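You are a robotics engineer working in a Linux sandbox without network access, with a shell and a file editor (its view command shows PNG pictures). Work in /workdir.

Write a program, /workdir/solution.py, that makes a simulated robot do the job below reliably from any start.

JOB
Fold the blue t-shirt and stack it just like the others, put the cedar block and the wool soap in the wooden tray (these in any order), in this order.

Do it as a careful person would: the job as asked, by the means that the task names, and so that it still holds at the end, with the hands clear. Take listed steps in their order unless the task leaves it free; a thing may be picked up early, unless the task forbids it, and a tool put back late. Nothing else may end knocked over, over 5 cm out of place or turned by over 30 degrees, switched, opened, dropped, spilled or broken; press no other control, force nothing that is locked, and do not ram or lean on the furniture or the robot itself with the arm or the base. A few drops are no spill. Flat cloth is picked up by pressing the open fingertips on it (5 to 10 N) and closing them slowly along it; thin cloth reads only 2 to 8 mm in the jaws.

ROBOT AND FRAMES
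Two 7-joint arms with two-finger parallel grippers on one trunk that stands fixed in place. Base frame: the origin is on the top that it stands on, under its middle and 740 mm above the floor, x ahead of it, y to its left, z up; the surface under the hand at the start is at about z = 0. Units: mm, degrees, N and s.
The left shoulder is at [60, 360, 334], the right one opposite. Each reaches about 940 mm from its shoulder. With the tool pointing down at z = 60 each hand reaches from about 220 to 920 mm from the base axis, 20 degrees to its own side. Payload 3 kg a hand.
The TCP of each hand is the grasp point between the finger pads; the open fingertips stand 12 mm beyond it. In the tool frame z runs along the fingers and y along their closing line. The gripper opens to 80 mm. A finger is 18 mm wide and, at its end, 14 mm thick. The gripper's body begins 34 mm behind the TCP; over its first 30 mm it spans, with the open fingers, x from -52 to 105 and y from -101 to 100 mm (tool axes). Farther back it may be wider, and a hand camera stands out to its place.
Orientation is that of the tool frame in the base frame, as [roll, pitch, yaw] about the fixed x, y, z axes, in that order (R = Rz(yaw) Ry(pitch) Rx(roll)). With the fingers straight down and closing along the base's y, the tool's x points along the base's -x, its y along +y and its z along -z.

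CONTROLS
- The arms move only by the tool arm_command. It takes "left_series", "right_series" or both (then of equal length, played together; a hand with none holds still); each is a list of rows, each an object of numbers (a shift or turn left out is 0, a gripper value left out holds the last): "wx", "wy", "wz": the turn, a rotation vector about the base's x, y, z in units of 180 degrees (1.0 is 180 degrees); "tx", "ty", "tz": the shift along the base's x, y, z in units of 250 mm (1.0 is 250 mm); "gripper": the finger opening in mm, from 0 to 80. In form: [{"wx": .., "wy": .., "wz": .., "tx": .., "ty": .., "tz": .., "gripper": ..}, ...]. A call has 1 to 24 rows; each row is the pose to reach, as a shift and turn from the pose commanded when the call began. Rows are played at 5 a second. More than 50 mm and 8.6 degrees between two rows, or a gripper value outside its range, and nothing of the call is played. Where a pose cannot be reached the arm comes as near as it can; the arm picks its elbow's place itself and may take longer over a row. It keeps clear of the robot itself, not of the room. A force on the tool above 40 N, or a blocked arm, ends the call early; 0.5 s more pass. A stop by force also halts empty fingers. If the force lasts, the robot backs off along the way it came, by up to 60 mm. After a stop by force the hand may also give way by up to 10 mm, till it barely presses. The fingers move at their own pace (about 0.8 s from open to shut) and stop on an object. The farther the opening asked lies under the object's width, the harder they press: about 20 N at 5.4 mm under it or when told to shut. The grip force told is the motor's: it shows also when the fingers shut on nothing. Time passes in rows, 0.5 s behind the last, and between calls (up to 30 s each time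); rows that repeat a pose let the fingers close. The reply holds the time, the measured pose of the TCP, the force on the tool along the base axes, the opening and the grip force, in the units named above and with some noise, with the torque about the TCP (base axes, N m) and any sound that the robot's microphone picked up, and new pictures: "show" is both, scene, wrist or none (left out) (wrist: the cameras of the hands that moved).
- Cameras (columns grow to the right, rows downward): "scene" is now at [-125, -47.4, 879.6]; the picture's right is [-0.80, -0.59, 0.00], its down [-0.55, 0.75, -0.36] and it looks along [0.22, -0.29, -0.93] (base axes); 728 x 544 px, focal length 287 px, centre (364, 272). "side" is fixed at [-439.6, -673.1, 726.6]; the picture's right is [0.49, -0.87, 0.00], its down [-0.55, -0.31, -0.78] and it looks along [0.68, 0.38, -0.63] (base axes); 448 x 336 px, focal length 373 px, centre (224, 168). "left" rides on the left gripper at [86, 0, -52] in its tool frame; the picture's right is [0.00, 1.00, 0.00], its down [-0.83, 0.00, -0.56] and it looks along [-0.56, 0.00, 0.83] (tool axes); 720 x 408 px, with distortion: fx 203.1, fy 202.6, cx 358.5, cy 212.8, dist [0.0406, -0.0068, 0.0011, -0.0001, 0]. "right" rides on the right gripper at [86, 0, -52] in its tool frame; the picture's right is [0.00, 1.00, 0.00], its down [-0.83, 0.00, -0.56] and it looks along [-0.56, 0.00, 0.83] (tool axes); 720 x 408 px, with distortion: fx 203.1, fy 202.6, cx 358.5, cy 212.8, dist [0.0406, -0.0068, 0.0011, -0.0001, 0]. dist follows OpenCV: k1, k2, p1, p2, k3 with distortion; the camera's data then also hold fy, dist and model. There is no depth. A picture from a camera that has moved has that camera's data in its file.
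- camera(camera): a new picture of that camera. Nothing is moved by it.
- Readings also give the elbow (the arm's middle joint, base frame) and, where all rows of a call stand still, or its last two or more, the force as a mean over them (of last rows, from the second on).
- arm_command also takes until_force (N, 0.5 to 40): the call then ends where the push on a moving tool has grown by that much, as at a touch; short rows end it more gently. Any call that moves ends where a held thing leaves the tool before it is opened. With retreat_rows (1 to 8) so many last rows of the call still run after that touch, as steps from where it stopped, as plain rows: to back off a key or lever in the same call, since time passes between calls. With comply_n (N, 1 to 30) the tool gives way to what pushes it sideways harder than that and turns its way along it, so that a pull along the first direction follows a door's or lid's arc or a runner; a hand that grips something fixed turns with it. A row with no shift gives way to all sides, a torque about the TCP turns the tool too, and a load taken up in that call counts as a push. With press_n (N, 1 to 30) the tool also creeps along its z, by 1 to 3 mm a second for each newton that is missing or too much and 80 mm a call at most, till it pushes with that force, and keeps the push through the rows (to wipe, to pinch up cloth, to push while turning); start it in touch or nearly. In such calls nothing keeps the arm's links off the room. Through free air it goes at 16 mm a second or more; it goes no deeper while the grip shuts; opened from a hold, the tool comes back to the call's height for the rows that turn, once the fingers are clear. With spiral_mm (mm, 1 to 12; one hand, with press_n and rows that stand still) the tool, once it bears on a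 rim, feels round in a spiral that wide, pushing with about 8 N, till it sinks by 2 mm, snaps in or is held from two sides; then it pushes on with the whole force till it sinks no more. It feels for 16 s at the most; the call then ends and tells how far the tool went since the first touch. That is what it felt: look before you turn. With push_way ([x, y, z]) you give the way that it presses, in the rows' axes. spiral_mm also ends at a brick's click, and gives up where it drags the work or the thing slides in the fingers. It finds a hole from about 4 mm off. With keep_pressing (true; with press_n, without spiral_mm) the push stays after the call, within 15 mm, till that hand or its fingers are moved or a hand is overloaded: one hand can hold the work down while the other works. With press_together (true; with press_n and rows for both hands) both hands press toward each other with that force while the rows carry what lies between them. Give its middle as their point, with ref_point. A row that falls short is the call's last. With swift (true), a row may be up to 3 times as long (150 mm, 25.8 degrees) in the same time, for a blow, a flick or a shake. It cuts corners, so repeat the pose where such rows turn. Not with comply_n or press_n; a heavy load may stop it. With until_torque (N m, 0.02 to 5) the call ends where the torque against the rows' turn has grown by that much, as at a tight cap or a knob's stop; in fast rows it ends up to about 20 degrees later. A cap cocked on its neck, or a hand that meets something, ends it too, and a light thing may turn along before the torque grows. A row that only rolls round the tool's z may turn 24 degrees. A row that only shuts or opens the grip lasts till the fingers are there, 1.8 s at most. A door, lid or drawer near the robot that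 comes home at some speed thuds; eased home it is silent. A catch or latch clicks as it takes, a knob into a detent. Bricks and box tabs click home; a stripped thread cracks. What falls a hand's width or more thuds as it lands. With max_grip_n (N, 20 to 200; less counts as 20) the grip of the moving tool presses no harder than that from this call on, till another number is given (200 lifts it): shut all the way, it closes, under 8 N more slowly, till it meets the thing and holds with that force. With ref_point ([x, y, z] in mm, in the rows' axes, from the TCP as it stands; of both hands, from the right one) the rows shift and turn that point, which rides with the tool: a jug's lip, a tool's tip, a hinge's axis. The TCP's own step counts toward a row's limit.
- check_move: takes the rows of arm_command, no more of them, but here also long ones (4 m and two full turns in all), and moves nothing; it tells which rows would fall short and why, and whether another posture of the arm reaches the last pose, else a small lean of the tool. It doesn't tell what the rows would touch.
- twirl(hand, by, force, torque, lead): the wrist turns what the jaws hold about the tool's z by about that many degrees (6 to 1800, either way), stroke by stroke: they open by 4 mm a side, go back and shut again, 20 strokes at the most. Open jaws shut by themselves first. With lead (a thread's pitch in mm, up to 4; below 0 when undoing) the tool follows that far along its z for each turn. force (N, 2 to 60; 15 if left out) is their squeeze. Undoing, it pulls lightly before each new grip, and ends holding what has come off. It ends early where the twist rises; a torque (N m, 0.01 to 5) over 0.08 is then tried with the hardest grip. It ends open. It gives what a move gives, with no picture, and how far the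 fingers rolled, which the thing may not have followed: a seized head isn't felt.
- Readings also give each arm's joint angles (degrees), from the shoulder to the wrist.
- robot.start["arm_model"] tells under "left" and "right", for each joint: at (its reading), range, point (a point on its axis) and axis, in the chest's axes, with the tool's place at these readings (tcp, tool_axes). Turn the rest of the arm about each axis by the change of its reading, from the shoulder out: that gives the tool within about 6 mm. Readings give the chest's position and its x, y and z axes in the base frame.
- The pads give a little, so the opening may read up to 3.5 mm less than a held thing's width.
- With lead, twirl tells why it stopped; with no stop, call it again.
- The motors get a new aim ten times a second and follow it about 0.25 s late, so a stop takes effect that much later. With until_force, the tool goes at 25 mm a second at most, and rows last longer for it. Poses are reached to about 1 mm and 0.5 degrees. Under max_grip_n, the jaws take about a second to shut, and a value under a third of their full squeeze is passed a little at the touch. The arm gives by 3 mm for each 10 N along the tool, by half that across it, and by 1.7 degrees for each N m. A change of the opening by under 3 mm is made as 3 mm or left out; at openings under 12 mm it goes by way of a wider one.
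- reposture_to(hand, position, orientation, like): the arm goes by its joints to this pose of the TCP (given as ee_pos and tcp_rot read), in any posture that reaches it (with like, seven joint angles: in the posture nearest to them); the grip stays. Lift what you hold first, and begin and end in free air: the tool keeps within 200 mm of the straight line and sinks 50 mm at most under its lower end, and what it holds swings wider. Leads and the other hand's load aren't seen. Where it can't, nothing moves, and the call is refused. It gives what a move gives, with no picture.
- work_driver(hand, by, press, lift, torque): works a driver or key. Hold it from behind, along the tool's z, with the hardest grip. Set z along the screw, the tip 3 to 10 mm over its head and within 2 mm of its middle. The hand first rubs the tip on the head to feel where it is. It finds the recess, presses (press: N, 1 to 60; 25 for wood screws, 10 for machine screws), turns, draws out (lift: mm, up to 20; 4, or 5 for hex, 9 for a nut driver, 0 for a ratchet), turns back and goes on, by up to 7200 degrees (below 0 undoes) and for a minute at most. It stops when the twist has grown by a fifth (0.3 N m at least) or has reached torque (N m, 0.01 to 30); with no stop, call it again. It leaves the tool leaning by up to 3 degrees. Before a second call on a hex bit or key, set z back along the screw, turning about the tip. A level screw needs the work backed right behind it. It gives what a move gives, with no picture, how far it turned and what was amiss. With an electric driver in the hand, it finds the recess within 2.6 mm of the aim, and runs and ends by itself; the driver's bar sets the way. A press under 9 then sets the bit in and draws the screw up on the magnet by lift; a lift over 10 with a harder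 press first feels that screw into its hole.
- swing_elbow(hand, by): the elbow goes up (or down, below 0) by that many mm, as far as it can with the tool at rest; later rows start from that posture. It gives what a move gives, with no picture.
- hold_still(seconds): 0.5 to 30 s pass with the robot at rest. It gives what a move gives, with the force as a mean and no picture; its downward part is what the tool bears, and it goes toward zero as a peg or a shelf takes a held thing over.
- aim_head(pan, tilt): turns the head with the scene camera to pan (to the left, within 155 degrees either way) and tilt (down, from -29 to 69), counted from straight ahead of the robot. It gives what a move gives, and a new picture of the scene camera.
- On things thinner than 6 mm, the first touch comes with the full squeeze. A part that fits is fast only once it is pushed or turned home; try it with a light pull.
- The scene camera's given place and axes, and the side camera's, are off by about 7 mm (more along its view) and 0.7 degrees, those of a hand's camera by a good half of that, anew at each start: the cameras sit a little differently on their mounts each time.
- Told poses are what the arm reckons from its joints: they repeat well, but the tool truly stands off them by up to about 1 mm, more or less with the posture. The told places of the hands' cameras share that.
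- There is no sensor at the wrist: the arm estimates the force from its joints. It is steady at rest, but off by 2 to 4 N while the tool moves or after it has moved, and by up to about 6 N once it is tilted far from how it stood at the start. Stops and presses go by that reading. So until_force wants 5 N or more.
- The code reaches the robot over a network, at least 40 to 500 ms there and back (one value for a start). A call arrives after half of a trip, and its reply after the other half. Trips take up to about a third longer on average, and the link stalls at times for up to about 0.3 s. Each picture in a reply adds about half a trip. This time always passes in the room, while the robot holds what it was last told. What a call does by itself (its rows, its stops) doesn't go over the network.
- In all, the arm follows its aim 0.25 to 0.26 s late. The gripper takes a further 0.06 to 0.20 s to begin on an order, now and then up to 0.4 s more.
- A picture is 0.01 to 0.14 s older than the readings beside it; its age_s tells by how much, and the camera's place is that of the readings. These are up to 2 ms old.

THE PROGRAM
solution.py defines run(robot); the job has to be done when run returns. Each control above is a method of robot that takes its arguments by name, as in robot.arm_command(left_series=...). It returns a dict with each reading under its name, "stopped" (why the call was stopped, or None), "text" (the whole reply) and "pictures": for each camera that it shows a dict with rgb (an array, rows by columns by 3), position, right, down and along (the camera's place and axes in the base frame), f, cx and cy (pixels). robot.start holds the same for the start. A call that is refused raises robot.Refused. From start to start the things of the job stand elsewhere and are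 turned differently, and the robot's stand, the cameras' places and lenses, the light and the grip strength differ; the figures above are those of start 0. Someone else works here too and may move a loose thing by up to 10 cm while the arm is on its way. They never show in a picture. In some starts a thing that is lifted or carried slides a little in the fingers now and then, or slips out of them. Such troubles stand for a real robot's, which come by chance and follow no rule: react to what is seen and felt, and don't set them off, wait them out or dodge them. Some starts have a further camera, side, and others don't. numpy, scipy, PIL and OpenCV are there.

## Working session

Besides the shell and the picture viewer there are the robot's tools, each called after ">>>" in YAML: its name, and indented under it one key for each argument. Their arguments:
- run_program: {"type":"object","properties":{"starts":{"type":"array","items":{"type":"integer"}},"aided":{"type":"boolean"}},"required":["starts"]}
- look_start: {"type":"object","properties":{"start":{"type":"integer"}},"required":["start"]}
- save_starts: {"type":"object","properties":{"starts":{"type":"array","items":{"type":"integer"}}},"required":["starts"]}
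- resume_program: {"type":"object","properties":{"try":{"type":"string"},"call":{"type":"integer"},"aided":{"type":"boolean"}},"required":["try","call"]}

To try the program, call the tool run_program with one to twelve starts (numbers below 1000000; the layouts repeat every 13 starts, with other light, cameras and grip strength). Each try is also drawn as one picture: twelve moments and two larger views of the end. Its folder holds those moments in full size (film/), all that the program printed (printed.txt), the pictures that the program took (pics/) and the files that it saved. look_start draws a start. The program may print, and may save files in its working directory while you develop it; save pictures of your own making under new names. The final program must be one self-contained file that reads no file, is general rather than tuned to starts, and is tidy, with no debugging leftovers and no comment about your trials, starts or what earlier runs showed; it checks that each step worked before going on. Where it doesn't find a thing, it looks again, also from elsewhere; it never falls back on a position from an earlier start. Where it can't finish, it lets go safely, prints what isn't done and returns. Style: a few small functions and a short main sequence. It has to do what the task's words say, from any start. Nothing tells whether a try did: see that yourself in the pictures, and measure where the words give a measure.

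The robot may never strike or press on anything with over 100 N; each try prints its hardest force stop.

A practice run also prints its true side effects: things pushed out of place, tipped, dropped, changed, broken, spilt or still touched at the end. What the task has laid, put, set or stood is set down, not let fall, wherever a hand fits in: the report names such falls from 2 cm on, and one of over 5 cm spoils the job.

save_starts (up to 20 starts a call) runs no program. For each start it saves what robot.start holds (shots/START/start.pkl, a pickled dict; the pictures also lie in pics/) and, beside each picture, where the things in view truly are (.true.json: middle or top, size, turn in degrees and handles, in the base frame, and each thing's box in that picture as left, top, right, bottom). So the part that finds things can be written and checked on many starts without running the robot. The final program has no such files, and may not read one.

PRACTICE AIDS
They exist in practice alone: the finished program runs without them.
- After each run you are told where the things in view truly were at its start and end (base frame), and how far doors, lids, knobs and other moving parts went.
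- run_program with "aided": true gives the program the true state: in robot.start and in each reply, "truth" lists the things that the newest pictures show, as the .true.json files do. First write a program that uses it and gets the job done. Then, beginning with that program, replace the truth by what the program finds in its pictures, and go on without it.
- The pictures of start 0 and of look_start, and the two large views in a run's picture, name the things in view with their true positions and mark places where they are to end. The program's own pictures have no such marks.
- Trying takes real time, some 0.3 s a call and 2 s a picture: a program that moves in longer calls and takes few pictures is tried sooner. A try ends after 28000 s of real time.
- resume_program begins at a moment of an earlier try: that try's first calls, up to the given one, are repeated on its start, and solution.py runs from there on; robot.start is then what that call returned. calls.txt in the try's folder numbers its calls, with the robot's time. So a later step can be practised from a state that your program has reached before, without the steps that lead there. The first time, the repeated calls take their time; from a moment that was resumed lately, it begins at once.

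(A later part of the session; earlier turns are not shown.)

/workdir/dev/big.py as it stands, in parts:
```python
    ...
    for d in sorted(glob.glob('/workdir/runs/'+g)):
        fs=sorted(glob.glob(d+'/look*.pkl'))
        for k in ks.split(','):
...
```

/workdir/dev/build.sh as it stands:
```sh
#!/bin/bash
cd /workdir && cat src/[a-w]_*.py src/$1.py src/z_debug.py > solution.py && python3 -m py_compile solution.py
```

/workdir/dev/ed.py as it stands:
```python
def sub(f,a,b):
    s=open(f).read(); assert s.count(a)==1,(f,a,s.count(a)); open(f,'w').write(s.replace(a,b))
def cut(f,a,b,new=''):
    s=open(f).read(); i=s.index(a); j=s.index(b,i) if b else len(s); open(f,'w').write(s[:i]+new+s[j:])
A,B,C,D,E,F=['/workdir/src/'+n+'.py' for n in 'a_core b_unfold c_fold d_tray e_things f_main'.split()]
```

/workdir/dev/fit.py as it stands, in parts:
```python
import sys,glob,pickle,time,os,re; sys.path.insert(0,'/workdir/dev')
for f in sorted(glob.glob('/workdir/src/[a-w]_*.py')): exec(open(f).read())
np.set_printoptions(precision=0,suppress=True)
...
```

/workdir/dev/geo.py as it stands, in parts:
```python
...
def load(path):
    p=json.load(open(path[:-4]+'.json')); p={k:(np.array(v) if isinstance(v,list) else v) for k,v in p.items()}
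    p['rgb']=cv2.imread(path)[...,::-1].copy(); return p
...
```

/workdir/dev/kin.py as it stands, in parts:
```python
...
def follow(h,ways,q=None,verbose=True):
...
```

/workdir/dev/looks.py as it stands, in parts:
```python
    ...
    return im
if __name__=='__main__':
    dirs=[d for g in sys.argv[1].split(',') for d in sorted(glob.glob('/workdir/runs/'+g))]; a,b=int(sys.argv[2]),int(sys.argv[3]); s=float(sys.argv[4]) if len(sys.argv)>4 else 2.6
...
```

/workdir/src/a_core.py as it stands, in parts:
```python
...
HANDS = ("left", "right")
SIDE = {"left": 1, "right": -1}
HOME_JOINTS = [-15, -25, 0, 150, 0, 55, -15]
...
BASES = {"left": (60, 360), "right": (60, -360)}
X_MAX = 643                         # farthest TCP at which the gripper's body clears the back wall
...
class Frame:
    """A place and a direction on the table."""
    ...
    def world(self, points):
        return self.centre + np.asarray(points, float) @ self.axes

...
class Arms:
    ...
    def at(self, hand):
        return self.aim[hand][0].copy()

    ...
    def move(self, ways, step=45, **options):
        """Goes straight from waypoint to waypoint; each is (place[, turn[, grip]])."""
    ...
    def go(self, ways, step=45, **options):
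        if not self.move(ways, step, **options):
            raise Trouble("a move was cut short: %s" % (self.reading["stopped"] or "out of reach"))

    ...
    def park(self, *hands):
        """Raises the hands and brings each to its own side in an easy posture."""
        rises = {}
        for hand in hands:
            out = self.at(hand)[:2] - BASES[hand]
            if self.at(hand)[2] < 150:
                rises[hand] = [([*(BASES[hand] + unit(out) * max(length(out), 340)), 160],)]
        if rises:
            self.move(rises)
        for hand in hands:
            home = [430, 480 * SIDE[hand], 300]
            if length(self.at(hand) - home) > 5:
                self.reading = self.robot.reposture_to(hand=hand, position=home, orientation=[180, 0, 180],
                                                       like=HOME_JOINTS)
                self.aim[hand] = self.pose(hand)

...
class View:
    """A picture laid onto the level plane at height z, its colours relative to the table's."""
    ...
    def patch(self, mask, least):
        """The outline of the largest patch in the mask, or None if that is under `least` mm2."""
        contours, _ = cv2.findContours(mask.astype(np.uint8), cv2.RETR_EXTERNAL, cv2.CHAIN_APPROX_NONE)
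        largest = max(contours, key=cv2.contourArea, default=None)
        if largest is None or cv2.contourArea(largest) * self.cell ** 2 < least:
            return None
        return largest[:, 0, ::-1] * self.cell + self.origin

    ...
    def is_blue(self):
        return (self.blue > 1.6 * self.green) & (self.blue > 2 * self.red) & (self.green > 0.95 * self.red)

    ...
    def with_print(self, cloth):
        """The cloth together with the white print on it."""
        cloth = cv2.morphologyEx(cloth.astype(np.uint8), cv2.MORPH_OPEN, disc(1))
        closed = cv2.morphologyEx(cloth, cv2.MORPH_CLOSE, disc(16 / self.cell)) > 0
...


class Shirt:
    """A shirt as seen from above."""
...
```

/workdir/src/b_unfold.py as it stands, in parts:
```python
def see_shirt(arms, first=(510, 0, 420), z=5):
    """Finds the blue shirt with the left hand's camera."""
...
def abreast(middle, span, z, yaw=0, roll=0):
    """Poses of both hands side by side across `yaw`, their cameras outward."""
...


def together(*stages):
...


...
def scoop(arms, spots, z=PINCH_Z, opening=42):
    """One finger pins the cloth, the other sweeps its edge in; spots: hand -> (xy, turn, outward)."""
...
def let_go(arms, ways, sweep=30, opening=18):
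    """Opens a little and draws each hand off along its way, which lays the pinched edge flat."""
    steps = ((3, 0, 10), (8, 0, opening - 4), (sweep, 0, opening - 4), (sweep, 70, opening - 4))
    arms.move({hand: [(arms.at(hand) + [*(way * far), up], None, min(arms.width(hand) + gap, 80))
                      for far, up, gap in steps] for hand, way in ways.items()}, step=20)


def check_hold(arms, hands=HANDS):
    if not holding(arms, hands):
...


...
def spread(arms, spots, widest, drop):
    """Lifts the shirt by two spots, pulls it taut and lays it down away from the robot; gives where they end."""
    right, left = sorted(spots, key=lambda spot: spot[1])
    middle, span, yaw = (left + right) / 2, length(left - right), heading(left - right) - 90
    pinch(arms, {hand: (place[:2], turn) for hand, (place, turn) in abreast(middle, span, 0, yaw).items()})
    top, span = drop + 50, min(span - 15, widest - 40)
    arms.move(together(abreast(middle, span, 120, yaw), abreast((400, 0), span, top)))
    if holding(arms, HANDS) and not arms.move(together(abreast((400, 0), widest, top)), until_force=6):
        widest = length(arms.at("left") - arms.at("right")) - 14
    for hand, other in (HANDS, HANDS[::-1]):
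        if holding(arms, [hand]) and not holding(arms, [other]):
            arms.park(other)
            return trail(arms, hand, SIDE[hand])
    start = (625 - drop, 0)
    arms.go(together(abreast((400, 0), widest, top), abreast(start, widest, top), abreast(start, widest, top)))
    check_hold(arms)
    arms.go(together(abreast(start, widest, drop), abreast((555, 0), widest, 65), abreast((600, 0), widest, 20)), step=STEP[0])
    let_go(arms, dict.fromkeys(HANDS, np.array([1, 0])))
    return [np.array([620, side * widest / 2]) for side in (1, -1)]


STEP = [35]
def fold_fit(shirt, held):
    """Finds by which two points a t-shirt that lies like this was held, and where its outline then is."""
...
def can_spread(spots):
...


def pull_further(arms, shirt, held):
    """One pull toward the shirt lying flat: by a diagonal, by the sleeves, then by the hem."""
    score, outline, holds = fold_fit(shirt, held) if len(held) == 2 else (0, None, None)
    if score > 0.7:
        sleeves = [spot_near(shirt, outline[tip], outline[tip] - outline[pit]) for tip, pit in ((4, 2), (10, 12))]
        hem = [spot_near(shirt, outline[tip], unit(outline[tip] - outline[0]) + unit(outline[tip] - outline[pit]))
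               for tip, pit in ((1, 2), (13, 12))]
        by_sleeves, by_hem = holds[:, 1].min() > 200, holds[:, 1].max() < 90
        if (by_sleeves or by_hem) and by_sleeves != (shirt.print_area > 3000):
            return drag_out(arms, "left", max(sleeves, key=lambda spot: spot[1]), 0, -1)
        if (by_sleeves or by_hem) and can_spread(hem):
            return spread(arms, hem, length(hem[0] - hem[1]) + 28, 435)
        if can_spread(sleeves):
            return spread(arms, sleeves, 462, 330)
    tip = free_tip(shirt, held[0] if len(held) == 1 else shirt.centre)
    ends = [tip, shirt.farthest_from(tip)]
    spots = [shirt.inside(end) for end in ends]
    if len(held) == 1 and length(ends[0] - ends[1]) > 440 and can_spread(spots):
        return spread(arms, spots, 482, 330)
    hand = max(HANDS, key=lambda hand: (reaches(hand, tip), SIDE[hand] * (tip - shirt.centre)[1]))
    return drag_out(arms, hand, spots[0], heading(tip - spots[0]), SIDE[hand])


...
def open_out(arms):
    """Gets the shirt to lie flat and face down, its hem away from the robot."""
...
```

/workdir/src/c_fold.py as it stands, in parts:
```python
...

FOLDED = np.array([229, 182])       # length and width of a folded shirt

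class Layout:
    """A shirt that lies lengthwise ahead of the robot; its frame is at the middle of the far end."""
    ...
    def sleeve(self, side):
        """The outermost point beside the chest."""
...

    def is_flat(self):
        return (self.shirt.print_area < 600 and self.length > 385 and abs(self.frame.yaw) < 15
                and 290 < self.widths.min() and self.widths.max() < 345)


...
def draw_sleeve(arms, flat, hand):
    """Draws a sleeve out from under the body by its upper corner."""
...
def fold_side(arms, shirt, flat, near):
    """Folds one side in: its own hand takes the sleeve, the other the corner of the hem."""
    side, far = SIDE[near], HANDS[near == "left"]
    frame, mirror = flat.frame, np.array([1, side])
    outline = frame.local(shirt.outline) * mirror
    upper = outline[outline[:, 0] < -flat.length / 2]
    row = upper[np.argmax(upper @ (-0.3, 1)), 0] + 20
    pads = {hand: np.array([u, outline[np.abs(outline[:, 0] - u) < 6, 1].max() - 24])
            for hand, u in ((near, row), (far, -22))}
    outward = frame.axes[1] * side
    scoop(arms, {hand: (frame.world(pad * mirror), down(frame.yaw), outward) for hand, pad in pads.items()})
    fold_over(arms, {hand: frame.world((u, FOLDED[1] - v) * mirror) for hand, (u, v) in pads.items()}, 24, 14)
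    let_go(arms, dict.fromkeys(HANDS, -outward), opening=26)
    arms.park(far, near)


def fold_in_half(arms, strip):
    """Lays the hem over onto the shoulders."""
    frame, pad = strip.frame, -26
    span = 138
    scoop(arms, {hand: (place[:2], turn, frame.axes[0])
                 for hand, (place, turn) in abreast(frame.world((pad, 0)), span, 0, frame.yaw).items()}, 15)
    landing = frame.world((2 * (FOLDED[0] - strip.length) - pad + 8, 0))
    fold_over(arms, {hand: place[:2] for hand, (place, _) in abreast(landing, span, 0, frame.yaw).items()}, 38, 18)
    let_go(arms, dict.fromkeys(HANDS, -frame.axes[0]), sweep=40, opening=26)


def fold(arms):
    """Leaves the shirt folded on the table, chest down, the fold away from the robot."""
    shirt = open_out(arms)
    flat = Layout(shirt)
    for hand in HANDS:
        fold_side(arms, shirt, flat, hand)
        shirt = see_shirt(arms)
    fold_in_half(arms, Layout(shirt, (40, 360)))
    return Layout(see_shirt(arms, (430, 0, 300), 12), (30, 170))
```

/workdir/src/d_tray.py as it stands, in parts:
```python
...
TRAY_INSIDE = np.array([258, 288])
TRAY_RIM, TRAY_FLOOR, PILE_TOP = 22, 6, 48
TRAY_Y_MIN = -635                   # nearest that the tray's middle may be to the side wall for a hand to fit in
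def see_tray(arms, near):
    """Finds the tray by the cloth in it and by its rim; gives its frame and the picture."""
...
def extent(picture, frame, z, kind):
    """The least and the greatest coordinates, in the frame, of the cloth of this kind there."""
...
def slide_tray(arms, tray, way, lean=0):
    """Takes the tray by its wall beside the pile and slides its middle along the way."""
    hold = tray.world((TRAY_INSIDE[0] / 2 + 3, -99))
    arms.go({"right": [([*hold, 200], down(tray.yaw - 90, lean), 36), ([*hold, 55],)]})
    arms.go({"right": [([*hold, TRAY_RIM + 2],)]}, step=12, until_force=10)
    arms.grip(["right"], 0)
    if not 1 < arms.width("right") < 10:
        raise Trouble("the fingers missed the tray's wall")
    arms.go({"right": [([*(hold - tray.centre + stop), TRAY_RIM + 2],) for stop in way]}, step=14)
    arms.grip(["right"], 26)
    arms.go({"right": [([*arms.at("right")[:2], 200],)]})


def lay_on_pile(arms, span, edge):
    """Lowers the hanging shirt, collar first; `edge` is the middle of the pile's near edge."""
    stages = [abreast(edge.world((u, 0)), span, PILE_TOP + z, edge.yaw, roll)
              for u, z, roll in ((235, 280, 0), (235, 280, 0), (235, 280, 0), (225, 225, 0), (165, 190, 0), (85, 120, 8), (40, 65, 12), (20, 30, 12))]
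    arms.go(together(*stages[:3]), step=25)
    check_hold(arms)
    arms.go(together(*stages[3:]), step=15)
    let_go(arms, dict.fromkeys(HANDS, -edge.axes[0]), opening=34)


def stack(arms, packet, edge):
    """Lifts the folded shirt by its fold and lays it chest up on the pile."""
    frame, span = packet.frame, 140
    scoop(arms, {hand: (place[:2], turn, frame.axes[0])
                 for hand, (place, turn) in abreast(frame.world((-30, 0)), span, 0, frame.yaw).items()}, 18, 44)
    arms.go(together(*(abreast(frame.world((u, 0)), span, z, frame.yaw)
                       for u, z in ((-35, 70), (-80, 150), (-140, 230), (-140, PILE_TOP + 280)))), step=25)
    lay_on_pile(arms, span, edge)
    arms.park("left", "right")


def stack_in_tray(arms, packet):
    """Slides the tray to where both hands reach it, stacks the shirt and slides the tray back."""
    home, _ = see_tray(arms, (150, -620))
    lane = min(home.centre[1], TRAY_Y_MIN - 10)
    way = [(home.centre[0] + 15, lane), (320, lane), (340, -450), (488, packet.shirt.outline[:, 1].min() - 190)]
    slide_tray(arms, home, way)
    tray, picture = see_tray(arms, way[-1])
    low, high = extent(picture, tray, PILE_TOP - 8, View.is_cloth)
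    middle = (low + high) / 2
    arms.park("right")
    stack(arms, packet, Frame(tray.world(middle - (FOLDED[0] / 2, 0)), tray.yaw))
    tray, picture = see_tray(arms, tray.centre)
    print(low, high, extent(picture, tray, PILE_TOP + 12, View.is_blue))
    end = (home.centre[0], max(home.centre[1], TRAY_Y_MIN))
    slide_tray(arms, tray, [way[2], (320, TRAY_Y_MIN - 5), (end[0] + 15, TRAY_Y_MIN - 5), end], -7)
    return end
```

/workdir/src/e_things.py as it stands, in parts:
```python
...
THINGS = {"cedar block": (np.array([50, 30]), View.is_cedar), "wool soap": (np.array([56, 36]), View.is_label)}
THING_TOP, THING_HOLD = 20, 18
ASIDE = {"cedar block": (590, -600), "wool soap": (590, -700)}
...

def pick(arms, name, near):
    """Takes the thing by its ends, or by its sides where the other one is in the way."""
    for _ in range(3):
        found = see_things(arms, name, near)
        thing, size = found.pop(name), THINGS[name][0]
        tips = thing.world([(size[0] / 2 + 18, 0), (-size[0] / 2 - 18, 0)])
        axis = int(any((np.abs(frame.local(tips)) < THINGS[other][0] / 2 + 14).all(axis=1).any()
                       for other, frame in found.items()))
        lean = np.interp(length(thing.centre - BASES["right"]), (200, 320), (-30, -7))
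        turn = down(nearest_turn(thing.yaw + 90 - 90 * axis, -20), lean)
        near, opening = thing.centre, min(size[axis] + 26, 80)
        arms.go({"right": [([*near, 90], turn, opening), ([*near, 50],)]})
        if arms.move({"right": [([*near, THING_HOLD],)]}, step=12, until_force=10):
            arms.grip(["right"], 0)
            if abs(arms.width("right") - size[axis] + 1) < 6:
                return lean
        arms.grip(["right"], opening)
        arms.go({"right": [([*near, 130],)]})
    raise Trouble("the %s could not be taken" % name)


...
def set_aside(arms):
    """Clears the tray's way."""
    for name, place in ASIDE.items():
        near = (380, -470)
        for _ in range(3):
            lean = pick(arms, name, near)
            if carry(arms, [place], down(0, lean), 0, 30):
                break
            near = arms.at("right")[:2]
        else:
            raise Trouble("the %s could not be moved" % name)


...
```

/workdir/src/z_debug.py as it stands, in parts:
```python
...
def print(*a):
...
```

View /workdir/pics/t.png

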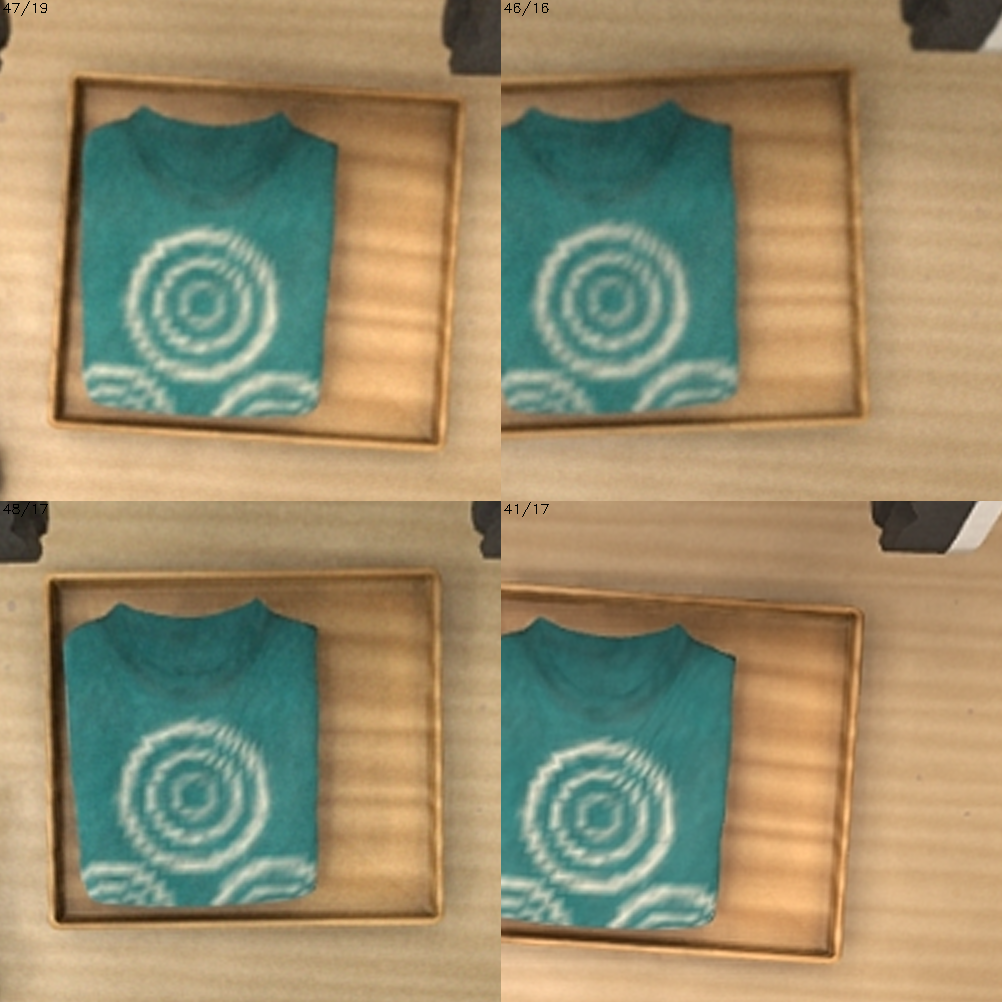

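```bash
cd /workdir && cat > dev/sh.py <<'EOF'
import sys,glob,pickle
exec(''.join(open(f).read() for f in sorted(glob.glob('/workdir/src/[a-w]_*.py'))))
def shirt_of(f,z=5):
    view=View(pickle.load(open(f,'rb'))['pic'],z)
    o=view.patch(view.with_print(view.is_blue()),8000)
    return None if o is None else Shirt(view,o)
if __name__=='__main__':
  for d in sorted(glob.glob('/workdir/runs/01[6-9]*')):
    for f in sorted(glob.glob(d+'/look*.pkl'))[5:]:
        try:
            s=shirt_of(f)
            if s is None: continue
            L=Layout(s)
        except Exception as e: continue
        if not L.is_flat(): continue
        o=L.outline
        r=[]
        for side in (1,-1):
            r.append([int(o[np.abs(o[:,1]*side-v)<3,0].min()+L.length) for v in (100,150)]+[int(L.sleeve(side)[1]*side)])
        far=o[o[:,0]>-40]; sk=[far[np.abs(far[:,1]-v)<20,0].max() for v in (110,-110)]
        tips=[o[(o[:,1]*sd>20)&(o[:,1]*sd<80),0].min() for sd in (1,-1)]
        print(d[-11:],f[-6:-4],'L %.0f yaw %.0f'%(L.length,L.frame.yaw),r,'hemskew %.0f tipskew %.0f'%(sk[0]-sk[1],tips[0]-tips[1]))
EOF
python3 dev/sh.py
```

```text
017_start40 09 L 426 yaw 0 [[32, 90, 191], [39, 91, 190]] hemskew 2 tipskew -4
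017_start41 07 L 433 yaw -1 [[40, 91, 194], [35, 88, 212]] hemskew 4 tipskew -0
017_start42 11 L 403 yaw -1 [[31, 74, 185], [34, 80, 218]] hemskew -9 tipskew -1
017_start43 09 L 403 yaw 1 [[44, 87, 193], [25, 70, 216]] hemskew 4 tipskew 2
017_start44 09 L 422 yaw 2 [[27, 105, 182], [35, 69, 203]] hemskew -0 tipskew 2
018_start46 07 L 415 yaw 5 [[39, 78, 210], [35, 92, 197]] hemskew 11 tipskew 3
018_start47 07 L 425 yaw 1 [[55, 106, 163], [29, 62, 214]] hemskew 8 tipskew 3
018_start47 08 L 393 yaw 4 [[41, 97, 185], [26, 46, 187]] hemskew 12 tipskew 1
018_start48 08 L 408 yaw 5 [[42, 95, 184], [26, 48, 168]] hemskew 16 tipskew 3
018_start50 07 L 433 yaw -1 [[33, 88, 210], [28, 69, 209]] hemskew 8 tipskew 2
018_start51 14 L 402 yaw 2 [[26, 84, 193], [28, 73, 208]] hemskew 5 tipskew 1
019_start52 07 L 404 yaw -0 [[30, 74, 210], [26, 58, 223]] hemskew -2 tipskew 3
019_start52 08 L 403 yaw -1 [[30, 55, 241], [26, 57, 225]] hemskew -3 tipskew 3
019_start52 09 L 401 yaw -1 [[28, 53, 241], [24, 45, 244]] hemskew -3 tipskew 1
019_start52 10 L 388 yaw -1 [[24, 47, 192], [23, 44, 187]] hemskew -10 tipskew -0
019_start52 11 L 404 yaw -10 [[24, 45, 193], [21, 44, 206]] hemskew -24 tipskew -0
019_start52 12 L 411 yaw -6 [[24, 49, 203], [21, 42, 234]] hemskew -9 tipskew 1
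019_start52 13 L 407 yaw -2 [[25, 48, 199], [23, 44, 201]] hemskew 13 tipskew 1
019_start52 14 L 416 yaw -10 [[24, 45, 204], [22, 43, 219]] hemskew -6 tipskew -1
019_start52 15 L 419 yaw -8 [[24, 48, 214], [20, 41, 227]] hemskew 8 tipskew 1
019_start53 07 L 435 yaw -1 [[32, 60, 224], [24, 65, 186]] hemskew -4 tipskew -2
019_start53 08 L 433 yaw -1 [[28, 49, 241], [22, 61, 188]] hemskew -3 tipskew 2
019_start53 09 L 431 yaw -2 [[29, 49, 243], [21, 44, 244]] hemskew -1 tipskew 1
019_start53 10 L 424 yaw 0 [[28, 51, 188], [21, 41, 189]] hemskew -5 tipskew 1
019_start53 11 L 433 yaw -10 [[27, 48, 193], [20, 43, 218]] hemskew -0 tipskew 2
019_start53 12 L 429 yaw -9 [[28, 51, 203], [21, 41, 228]] hemskew 2 tipskew 4
019_start53 13 L 417 yaw 3 [[30, 55, 201], [22, 40, 192]] hemskew 13 tipskew 6
019_start53 14 L 419 yaw -3 [[27, 49, 204], [20, 40, 208]] hemskew 2 tipskew 4
019_start53 15 L 424 yaw 4 [[29, 52, 207], [20, 39, 231]] hemskew 9 tipskew 6
019_start54 07 L 438 yaw 2 [[47, 127, 171], [26, 55, 220]] hemskew 10 tipskew 6
019_start54 08 L 429 yaw 3 [[32, 59, 235], [23, 49, 228]] hemskew 7 tipskew 4
019_start54 09 L 429 yaw 3 [[31, 59, 235], [25, 45, 250]] hemskew 7 tipskew 4
019_start54 10 L 418 yaw -0 [[24, 48, 183], [24, 44, 182]] hemskew 4 tipskew 1
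019_start54 11 L 425 yaw -10 [[23, 45, 204], [22, 42, 186]] hemskew 2 tipskew 2
019_start54 12 L 420 yaw -3 [[22, 44, 229], [22, 44, 200]] hemskew 5 tipskew 1
019_start54 13 L 407 yaw 1 [[23, 46, 193], [23, 44, 196]] hemskew 1 tipskew 1
019_start54 14 L 411 yaw -9 [[24, 46, 196], [21, 44, 210]] hemskew -11 tipskew 3
019_start54 15 L 411 yaw -5 [[25, 48, 215], [24, 44, 216]] hemskew -5 tipskew 3
019_start55 07 L 427 yaw -1 [[43, 87, 190], [24, 65, 213]] hemskew 6 tipskew 2
019_start55 08 L 419 yaw -4 [[33, 55, 238], [23, 54, 231]] hemskew 2 tipskew 3
019_start55 09 L 418 yaw -4 [[30, 53, 239], [23, 46, 246]] hemskew 3 tipskew -1
019_start55 10 L 422 yaw -0 [[29, 53, 170], [24, 46, 189]] hemskew -0 tipskew -2
019_start55 11 L 431 yaw -14 [[27, 47, 175], [23, 47, 232]] hemskew -3 tipskew -1
019_start55 13 L 402 yaw -2 [[26, 44, 186], [24, 45, 199]] hemskew -3 tipskew -1
019_start55 14 L 418 yaw -11 [[26, 43, 186], [25, 47, 231]] hemskew -10 tipskew -3
019_start55 15 L 419 yaw -13 [[27, 46, 193], [22, 42, 231]] hemskew -7 tipskew 0
019_start56 12 L 439 yaw 3 [[41, 79, 210], [23, 55, 225]] hemskew 11 tipskew 6
019_start56 13 L 432 yaw 4 [[37, 57, 240], [22, 51, 226]] hemskew 11 tipskew 6
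019_start56 14 L 429 yaw 4 [[34, 54, 240], [22, 45, 250]] hemskew 12 tipskew 4
019_start56 15 L 408 yaw 2 [[35, 53, 193], [22, 42, 174]] hemskew 12 tipskew 3
019_start56 16 L 408 yaw -7 [[30, 49, 191], [19, 40, 185]] hemskew 0 tipskew 2
019_start56 17 L 403 yaw 4 [[32, 51, 217], [17, 38, 196]] hemskew 21 tipskew 2
019_start56 18 L 404 yaw 2 [[32, 50, 199], [20, 39, 184]] hemskew 11 tipskew 3
019_start56 19 L 404 yaw -7 [[30, 48, 199], [19, 40, 193]] hemskew 2 tipskew 3
019_start56 20 L 406 yaw 3 [[31, 50, 207], [17, 37, 198]] hemskew 14 tipskew 3
019_start57 07 L 432 yaw 2 [[54, 98, 180], [25, 59, 226]] hemskew 5 tipskew 4
019_start57 08 L 424 yaw 2 [[36, 69, 237], [24, 49, 238]] hemskew 2 tipskew 5
019_start57 09 L 424 yaw 2 [[36, 68, 238], [24, 47, 244]] hemskew 3 tipskew 5
019_start57 10 L 422 yaw 2 [[29, 53, 190], [23, 41, 186]] hemskew 9 tipskew 4
019_start57 11 L 429 yaw -7 [[30, 48, 203], [21, 43, 214]] hemskew 5 tipskew 4
019_start57 12 L 428 yaw -8 [[32, 53, 227], [22, 41, 216]] hemskew 12 tipskew 6
019_start57 13 L 401 yaw 1 [[28, 49, 198], [23, 42, 193]] hemskew -6 tipskew 2
019_start57 14 L 405 yaw -7 [[26, 46, 195], [23, 43, 212]] hemskew -16 tipskew 2
019_start57 15 L 404 yaw -6 [[31, 51, 223], [21, 39, 211]] hemskew -11 tipskew 6
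```

```bash
cd /workdir && cat > dev/k2.py <<'EOF'
import sys,glob; sys.path.insert(0,'/workdir/dev')
import kin
exec(''.join(open(f).read() for f in sorted(glob.glob('/workdir/src/[a-w]_*.py'))))
def chk(stages):
    for h in HANDS:
        kin.follow(h,[s[h] for s in stages],HOME_JOINTS)
for E,yp,yaw in ((388,-250,5),(402,-250,-5)):
    print('E',E,yp,yaw)
    edge=Frame((E,yp),yaw)
    st=[abreast((400,0),140,150),abreast((400,0),140,18),abreast((320,0),140,230),abreast((380,0),140,310)]
    st+=[abreast(edge.world((u,0)),140,48+z,yaw,roll) for u,z,roll in ((215,255,12),(210,205,12),(150,175,12),(80,110,10),(40,60,6),(20,30,4),(-10,30,0),(-10,100,0))]
    chk(st)
EOF
python3 dev/k2.py | cut -c1-130
```

```text
E 388 -250 5
left [400.  70. 150.] err 0.0 0.0 worst 0.0 [ 31   1   9 149   6  27 -55] elbow [130. 303. 648.] wrist [328. 134. 353.]
left [400.  70.  18.] err 0.0 0.0 worst 0.0 [ 34  25   6 146   5   7 -56] elbow [227. 237. 587.] wrist [327. 134. 221.]
left [320.  70. 230.] err 0.0 0.0 worst 0.0 [ 42 -20   6 157   7  40 -48] elbow [ 32. 374. 659.] wrist [255. 143. 432.]
left [380.  70. 310.] err 0.0 0.0 worst 0.0 [ 40 -20   2 144   4  53 -51] elbow [ 35. 377. 659.] wrist [311. 139. 513.]
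left [ 596.0809581  -161.52788644  303.        ] err 0.0 0.0 worst 0.0 [ 45  32   1  81  -9  57 -36] elbow [227. 193. 559.] wrist 
left [ 591.09998461 -161.96366516  253.        ] err 0.0 0.0 worst 0.0 [ 45  34   1  85  -9  51 -34] elbow [231. 187. 552.] wrist 
left [ 531.32830272 -167.19300972  223.        ] err 0.0 0.0 worst 0.0 [ 49  29   1  97 -11  44 -29] elbow [208. 190. 570.] wrist 
left [ 461.59467386 -173.29391171  158.        ] err 0.0 0.0 worst 0.0 [ 52  29   2 107 -12  36 -22] elbow [196. 180. 570.] wrist 
left [ 421.74688593 -176.78014142  108.        ] err 0.0 0.0 worst 0.0 [ 53  32   3 110 -10  32 -21] elbow [199. 167. 558.] wrist 
left [ 401.82299197 -178.52325628   78.        ] err 0.0 0.0 worst 0.0 [ 53  35   4 111  -8  29 -21] elbow [203. 158. 547.] wrist 
left [ 371.93715103 -181.13792856   78.        ] err 0.0 0.0 worst 0.0 [ 53  34   7 113  -4  30 -23] elbow [199. 161. 552.] wrist 
left [ 371.93715103 -181.13792856  148.        ] err 0.0 0.0 worst 0.0 [ 52  25   8 114  -3  37 -24] elbow [179. 187. 584.] wrist 
right [400. -70. 150.] err 0.0 0.0 worst 0.0 [ 31   1   9 149   6  27 -55] elbow [ 130. -303.  648.] wrist [ 328. -134.  353.]
right [400. -70.  18.] err 0.0 0.0 worst 0.0 [ 34  25   6 146   5   7 -56] elbow [ 227. -237.  587.] wrist [ 327. -134.  221.]
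right [320. -70. 230.] err 0.0 0.0 worst 0.0 [ 42 -20   6 157   7  40 -48] elbow [  32. -374.  659.] wrist [ 255. -143.  432.]
right [380. -70. 310.] err 0.0 0.0 worst 0.0 [ 40 -20   2 144   4  53 -51] elbow [  35. -377.  659.] wrist [ 311. -139.  513.]
right [ 608.28276208 -300.99514418  303.        ] err 0.0 0.0 worst 0.0 [ 17  -3 -11 130   5  41 -94] elbow [ 127. -357.  654.] wr
right [ 603.30178859 -301.43092289  253.        ] err 0.0 0.0 worst 0.0 [ 15   1 -10 134   7  33 -95] elbow [ 146. -351.  649.] wr
right [ 543.53010671 -306.66026745  223.        ] err 0.0 0.0 worst 0.0 [ 14  -5  -8 147   7  27 -95] elbow [ 114. -359.  656.] wr
right [ 473.79647784 -312.76116945  158.        ] err 0.0 0.0 worst 0.0 [ 13  -5  -6 159  11  16 -99] elbow [ 113. -357.  656.] wr
right [ 433.94868992 -316.24739916  108.        ] err 0.0 0.0 worst 0.0 [  14    0   -5  164   19   11 -105] elbow [ 140. -347.  6
right [ 414.02479595 -317.99051401   78.        ] err 0.0 0.0 worst 0.0 [  15    5   -3  164   30    8 -113] elbow [ 166. -336.  6
right [ 384.13895501 -320.60518629   78.        ] err 0.0 0.0 worst 0.0 [  16    1   -6  168   22   11 -106] elbow [ 148. -344.  6
right [ 384.13895501 -320.60518629  148.        ] err 0.0 0.0 worst 0.0 [ 13 -16  -7 169   4  27 -93] elbow [  53. -372.  660.] wr
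E 402 -250 -5
left [400.  70. 150.] err 0.0 0.0 worst 0.0 [ 31   1   9 149   6  27 -55] elbow [130. 303. 648.] wrist [328. 134. 353.]
left [400.  70.  18.] err 0.0 0.0 worst 0.0 [ 34  25   6 146   5   7 -56] elbow [227. 237. 587.] wrist [327. 134. 221.]
left [320.  70. 230.] err 0.0 0.0 worst 0.0 [ 42 -20   6 157   7  40 -48] elbow [ 32. 374. 659.] wrist [255. 143. 432.]
left [380.  70. 310.] err 0.0 0.0 worst 0.0 [ 40 -20   2 144   4  53 -51] elbow [ 35. 377. 659.] wrist [311. 139. 513.]
left [ 622.28276208 -199.00485582  303.        ] err 0.0 0.0 worst 0.0 [ 45  42   1  64  -6  62 -47] elbow [251. 166. 514.] wrist 
left [ 617.30178859 -198.56907711  253.        ] err 0.0 0.0 worst 0.0 [ 45  43   1  70  -7  56 -46] elbow [252. 163. 510.] wrist 
left [ 557.53010671 -193.33973255  223.        ] err 0.0 0.0 worst 0.0 [ 48  35   1  88  -8  46 -42] elbow [225. 173. 545.] wrist 
left [ 487.79647784 -187.23883055  158.        ] err 0.0 0.0 worst 0.0 [ 51  33   1 101  -9  37 -36] elbow [208. 171. 555.] wrist 
left [ 447.94868992 -183.75260084  108.        ] err 0.0 0.0 worst 0.0 [ 52  35   3 106  -7  33 -36] elbow [210. 162. 547.] wrist 
left [ 428.02479595 -182.00948599   78.        ] err 0.0 0.0 worst 0.0 [ 52  37   4 107  -5  30 -36] elbow [212. 155. 538.] wrist 
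left [ 398.13895501 -179.39481371   78.        ] err 0.0 0.0 worst 0.0 [ 52  35   6 110  -2  32 -37] elbow [208. 160. 545.] wrist 
left [ 398.13895501 -179.39481371  148.        ] err 0.0 0.0 worst 0.0 [ 52  27   6 110  -1  39 -37] elbow [188. 184. 577.] wrist 
right [400. -70. 150.] err 0.0 0.0 worst 0.0 [ 31   1   9 149   6  27 -55] elbow [ 130. -303.  648.] wrist [ 328. -134.  353.]
right [400. -70.  18.] err 0.0 0.0 worst 0.0 [ 34  25   6 146   5   7 -56] elbow [ 227. -237.  587.] wrist [ 327. -134.  221.]
right [320. -70. 230.] err 0.0 0.0 worst 0.0 [ 42 -20   6 157   7  40 -48] elbow [  32. -374.  659.] wrist [ 255. -143.  432.]
right [380. -70. 310.] err 0.0 0.0 worst 0.0 [ 40 -20   2 144   4  53 -51] elbow [  35. -377.  659.] wrist [ 311. -139.  513.]
right [ 610.0809581  -338.47211356  303.        ] err 0.0 0.0 worst 0.0 [ 14  -3 -12 131   3  40 -86] elbow [ 125. -362.  654.] wr
right [ 605.09998461 -338.03633484  253.        ] err 0.0 0.0 worst 0.0 [ 12   0 -10 134   5  33 -87] elbow [ 145. -357.  649.] wr
right [ 545.32830272 -332.80699028  223.        ] err 0.0 0.0 worst 0.0 [ 11  -5  -8 147   4  26 -86] elbow [ 113. -362.  656.] wr
right [ 475.59467386 -326.70608829  158.        ] err 0.0 0.0 worst 0.0 [ 10  -5  -5 160   7  15 -87] elbow [ 113. -358.  656.] wr
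right [ 435.74688593 -323.21985858  108.        ] err 0.0 0.0 worst 0.0 [ 12   0  -5 164  15  10 -93] elbow [ 141. -349.  650.] wr
right [ 415.82299197 -321.47674372   78.        ] err 0.0 0.0 worst 0.0 [  13    5   -2  165   28    6 -102] elbow [ 167. -338.  6
right [ 385.93715103 -318.86207144   78.        ] err 0.0 0.0 worst 0.0 [ 15   2  -4 168  23  10 -97] elbow [ 149. -342.  648.] wr
right [ 385.93715103 -318.86207144  148.        ] err 0.0 0.0 worst 0.0 [ 12 -16  -6 169   5  26 -84] elbow [  54. -370.  660.] wr
```

```bash
cd /workdir && for d in runs/019*; do grep LOOK $d/log.txt | tail -4 | cut -c1-140; echo; done | head -30; sed -n '/> fold_in_half/,$p' runs/019_start57/log.txt | cut -c1-200; ls runs/019_start57 runs/019_start57/film
```

```text
LOOK 15 #166 [([[679, 145, 11], [610, -127, 3], [319, -180, 1], [382, 250, 1]], [238, 50, 2], 21.0)]
LOOK 16 #179 [([[656, 6, 28], [611, -127, 3], [319, -180, 1], [350, -11, 28]], [237, 51, 2], 28.0)]
LOOK 17 #192 [([[659, 18, 28], [621, -62, 17], [347, 56, 15], [356, 8, 19]], [237, 50, 2], 38.0)]
LOOK 18 #205 [([[211, 58, 3], [260, -24, 24], [359, 57, 15], [365, 9, 19]], [250, 53, 2], 56.0)]

LOOK 15 #166 [([[618, 181, 2], [623, -126, 2], [329, -213, 9], [324, 217, 2]], [211, 1, 2], 24.0)]
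LOOK 16 #179 [([[636, 57, 21], [623, -126, 2], [329, -213, 9], [336, -16, 23]], [210, 3, 2], 35.0)]
LOOK 17 #192 [([[638, 55, 20], [627, -10, 15], [312, 44, 22], [338, -9, 14]], [210, 0, 3], 29.0)]
LOOK 18 #205 [([[201, 29, 5], [218, -43, 8], [313, 43, 15], [339, -9, 15]], [212, 1, 3], 39.0)]

LOOK 15 #166 [([[643, 138, 3], [625, -170, 5], [321, -202, 1], [349, 208, 1]], [221, 12, 2], 22.0)]
LOOK 16 #179 [([[642, 15, 18], [625, -170, 5], [322, -201, 1], [331, -20, 16]], [221, 12, 2], 29.0)]
LOOK 17 #192 [([[643, 16, 18], [627, -65, 30], [344, 20, 13], [331, -24, 15]], [220, 4, 2], 37.0)]
LOOK 18 #205 [([[244, 44, 34], [225, -31, 16], [348, 19, 11], [333, -25, 15]], [222, 4, 2], 53.0)]

LOOK 15 #166 [([[627, 134, 2], [584, -168, 8], [269, -175, 1], [368, 225, 1]], [208, 60, 2], 25.0)]
LOOK 16 #179 [([[605, 11, 21], [585, -168, 8], [269, -175, 1], [321, 34, 15]], [206, 59, 2], 28.0)]
LOOK 17 #192 [([[607, 16, 21], [608, -60, 14], [333, 70, 39], [324, 49, 11]], [208, 66, 2], 39.0)]
LOOK 18 #205 [([[235, 91, 5], [204, 27, 25], [326, 71, 27], [326, 48, 11]], [210, 68, 2], 49.0)]

LOOK 20 #230 [([[639, 152, 2], [624, -141, 2], [344, -177, 3], [314, 169, 1]], [234, -33, 2], 22.0)]
LOOK 21 #243 [([[654, 21, 25], [624, -141, 2], [344, -176, 3], [340, -64, 28]], [233, -30, 2], 28.0)]
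LOOK 22 #256 [([[655, 20, 26], [626, -58, 21], [346, -41, 28], [340, -57, 13]], [233, -37, 2], 38.0)]
LOOK 23 #269 [([[232, -7, 6], [268, -92, 13], [345, -47, 26], [341, -58, 10]], [234, -37, 2], 45.0)]

LOOK 15 #166 [([[606, 127, 2], [611, -180, 2], [308, -187, 1], [357, 215, 10]], [215, 13, 2], 25.0)]
LOOK 16 #179 [([[580, 1, 27], [611, -185, 2], [308, -187, 1], [331, -55, 21]], [215, 14, 2], 33.0)]
LOOK 17 #192 [([[581, 3, 27], [610, -81, 36], [323, 11, 35], [334, -52, 21]], [216, 9, 2], 42.0)]
LOOK 18 #205 [([[239, 50, 6], [221, -27, 10], [319, 14, 17], [335, -53, 18]], [220, 10, 2], 40.0)]

> fold_in_half  Layout<shirt=Shirt<centre=[413, -25] print_area=0> frame=Frame<centre=[612, -43] yaw=-5.54 axes=[[1, 0], [0, 1]]> length=410> 
> scoop  {left:((593,27.8),R,[1, 0]),right:((579,-110),R,[1, 0])} 15 
    #194 460   l [615, 25, 145] w42.0 f[-1, 0, -2]
    #195 464   r [602, -113, 145] w42.4 f[-1, 1, -1]
    #196 466   l [615, 26, 50] w42.0 f[-1, 0, -1] r [602, -112, 49] w42.4 f[-1, 0, -2]
    #197 468   l [616, 25, 18] w42.2 f[-3, -1, 6] r [602, -111, 17] w42.4 f[0, 0, 4]
    #198 470   l [596, 27, 19] w6.3 f[2, -1, 7] r [582, -109, 17] w6.3 f[2, -1, 4]
    #199 474   l [291, 57, 38] w6.3 f[0, 0, 1] r [278, -80, 38] w6.3 f[1, -1, 0]
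    #200 476   l [252, 61, 108] w28.3 f[-1, 0, -1] r [239, -77, 108] w28.1 f[0, 2, -2]
    #201 477   l [251, 61, 160] w28.3 f[-2, 0, -1] r [241, -72, 160] w28.1 f[1, 1, -1]
    #202 480 reposture_to  r [430, -480, 300] w28.1 f[0, 0, -1]
    #203 482 reposture_to  l [430, 481, 301] w28.3 f[-1, -2, -1]
    #204 485   l [430, -2, 300] w80.0 f[1, 0, 0]
LOOK 18 #205 [([[239, 50, 6], [221, -27, 10], [319, 14, 17], [335, -53, 18]], [220, 10, 2], 40.0)]
    #206 488 reposture_to  l [430, 480, 300] w80.0 f[-1, 1, 0]
  layout Frame<centre=[418, -25] yaw=-6.19 axes=[[1, 0], [0, 1]]> len 209 widths [169, 173, 173, 173, 171] print 5796.0 sleeves [-188, 82] [-180, -86]
runs/019_start57:
calls.txt
film
film.png
log.txt
look01.pkl
look02.pkl
look03.pkl
look04.pkl
look05.pkl
look06.pkl
look07.pkl
look08.pkl
look09.pkl
look10.pkl
look11.pkl
look12.pkl
look13.pkl
look14.pkl
look15.pkl
look16.pkl
look17.pkl
look18.pkl
pics
printed.txt
solution.py

runs/019_start57/film:
00_0s.png
01_29s.png
02_54s.png
03_80s.png
04_106s.png
05_136s.png
06_163s.png
07_203s.png
08_256s.png
09_319s.png
10_396s.png
11_488s.png
```

```bash
cd /workdir && python3 - <<'EOF'
exec(open('dev/ed.py').read())
# parking: out along x first, then up
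cut(A,"        rises = {}\n","        for hand in hands:\n            home =",'''        rises = {}
        for hand in hands:
            x, y, z = self.at(hand)
            x = max(x, BASES[hand][0] + math.sqrt(max(320 ** 2 - (y - BASES[hand][1]) ** 2, 0)))
            if z < 150:
                rises[hand] = [([x, y, z + 10],), ([x, y, 160],)]
        if rises:
            self.move(rises)
''')
sub(B,"(sweep, 70, opening - 4))","(sweep, 34, opening - 4))")
sub(B,"abreast((600, 0), widest, 20)), step=STEP[0])","abreast((600, 0), widest, 20)),\n            step=35)")
sub(B,"STEP = [35]\n","")
sub(B,"        if (by_sleeves or by_hem) and can_spread(hem):","        if (by_sleeves or by_hem) and can_spread(hem):")
sub(C,"FOLDED = np.array([229, 182])       # length and width of a folded shirt","FOLDED = np.array([222, 180])       # length and width of a folded shirt")
sub(C,'''    def is_flat(self):''','''    def is_pleated(self, side):
        """Whether the shoulder on this side falls away more steeply than a flat one does."""
        return self.outline[np.abs(self.outline[:, 1] * side - 150) < 3, 0].min(initial=0) + self.length > 56

    def is_even(self, shortest, longest):
        """Whether it is a straight band of a folded shirt's width, with nothing sticking out."""
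        return (shortest < self.length < longest and np.abs(self.widths - FOLDED[1]).max() < 25
                and np.abs(self.outline[:, 1]).max() < np.median(self.widths) / 2 + 14)

    def is_flat(self):''')
sub(C,"frame.world((u, FOLDED[1] - v) * mirror)","frame.world((u, FOLDED[1] + 12 - v) * mirror)")
sub(C,"landing = frame.world((2 * (FOLDED[0] - strip.length) - pad + 8, 0))","landing = frame.world((2 * (FOLDED[0] - strip.length) - pad + 26, 0))")
cut(C,"def fold(arms):",None,'''def fold(arms):
    """Leaves the shirt folded on the table, chest down, the fold away from the robot."""
    shirt = open_out(arms)
    for hand in HANDS:
        if Layout(shirt).is_pleated(SIDE[hand]):
            draw_sleeve(arms, Layout(shirt), hand)
            shirt = see_shirt(arms)
    flat = Layout(shirt)
    for hand in HANDS:
        fold_side(arms, shirt, flat, hand)
        shirt = see_shirt(arms)
    fold_in_half(arms, Layout(shirt, (40, 360)))
    return Layout(see_shirt(arms, (430, 0, 300), 12), (30, 170))
''')
cut(D,"def lay_on_pile",None,'''def lay_on_pile(arms, span, edge):
    """Lowers the hanging shirt, collar first; `edge` is the middle of the pile's near edge."""
    way = ((215, 255, 12), (210, 205, 12), (150, 175, 12), (80, 110, 10), (40, 60, 6), (20, 30, 4))
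    stages = [abreast(edge.world((u, 0)), span, PILE_TOP + z, edge.yaw, roll) for u, z, roll in way]
    arms.go(together(*stages[:1] * 5), step=25)
    check_hold(arms)
    arms.go(together(*stages[1:]), step=15)
    let_go(arms, dict.fromkeys(HANDS, -edge.axes[0]), opening=34)


def stack(arms, packet, edge):
    """Lifts the folded shirt by its fold and lays it chest up on the pile."""
    frame, span = packet.frame, 140
    scoop(arms, {hand: (place[:2], turn, frame.axes[0])
                 for hand, (place, turn) in abreast(frame.world((-30, 0)), span, 0, frame.yaw).items()}, 18, 44)
    arms.go(together(*(abreast(frame.world((u, 0)), span, z, frame.yaw)
                       for u, z in ((-35, 70), (-80, 150), (-120, 230), (-60, PILE_TOP + 260)))), step=25)
    lay_on_pile(arms, span, edge)
    arms.park("left", "right")


def stack_in_tray(arms, packet):
    """Slides the tray to where both hands reach it, stacks the shirt and slides the tray back."""
    home, _ = see_tray(arms, (150, -620))
    lane = min(home.centre[1], TRAY_Y_MIN - 10)
    out = (X_MAX - 5 - (home.world(TRAY_HOLD) - home.centre)[0], packet.shirt.outline[:, 1].min() - 185)
    way = [(home.centre[0] + 15, lane), (320, lane), (340, -450), out]
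    slide_tray(arms, home, way)
    tray, picture = see_tray(arms, out)
    low, high = extent(picture, tray, PILE_TOP - 8, View.is_cloth)
    middle = (low + high) / 2
    arms.park("right")
    stack(arms, packet, Frame(tray.world(middle - (packet.length / 2, 0)), tray.yaw))
    tray, picture = see_tray(arms, tray.centre)
    print(low, high, extent(picture, tray, PILE_TOP + 12, View.is_blue))
    end = (home.centre[0], max(home.centre[1], TRAY_Y_MIN))
    slide_tray(arms, tray, [way[2], (320, TRAY_Y_MIN - 5), (end[0] + 15, TRAY_Y_MIN - 5), end], -7)
    return end
''')
sub(D,"TRAY_RIM, TRAY_FLOOR","TRAY_HOLD = (132, -99)              # a place on its far wall, beside the pile\nTRAY_RIM, TRAY_FLOOR")
sub(D,"tray.world((TRAY_INSIDE[0] / 2 + 3, -99))","tray.world(TRAY_HOLD)")
sub(E,"def pick(arms, name, near):","def pick(arms, name, near, least_lean=7):")
sub(E,"(200, 320), (-30, -7))","(200, 320), (-30, -least_lean))")
sub(E,'''        lean = pick(arms, name, near)
        way = [tray.world((u, -100)) for u in (260, along)]''','''        lean = pick(arms, name, near, 10)
        way = [tray.world(stop) for stop in ((350, 0), (250, -96), (along, -96))]''')
sub(E,"THING_TOP, THING_HOLD = 20, 18","THING_TOP, THING_HOLD = 20, 20")
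EOF
cat > src/x_all.py <<'EOF'

TRACED = "pinch scoop drag_out trail spread fold_fit loosen draw_sleeve fold_side fold_in_half fold see_tray extent slide_tray stack things_in pick carry"
EOF
dev/build.sh x_all && grep -n "def carry" -A14 src/e_things.py
```

```text
49:def carry(arms, way, turn, floor, rise):
50-    """Carries the held thing low along the way and sets it down; tells whether it stayed in the hand."""
51-    width, z = arms.width("right"), THING_HOLD + rise
52-    kept = arms.move({"right": [([*arms.at("right")[:2], z],), *(([*stop, z], turn) for stop in way)]}, step=25)
53-    kept &= arms.width("right") > width - 5
54-    if kept:
55-        arms.move({"right": [([*way[-1], floor + THING_HOLD],)]}, step=10, until_force=7)
56-    arms.grip(["right"], min(width + 16, 80))
57-    arms.go({"right": [([*arms.at("right")[:2], 130],)]})
58-    return kept
59-
60-
61-def set_aside(arms):
62-    """Clears the tray's way."""
63-    for name, place in ASIDE.items():
```

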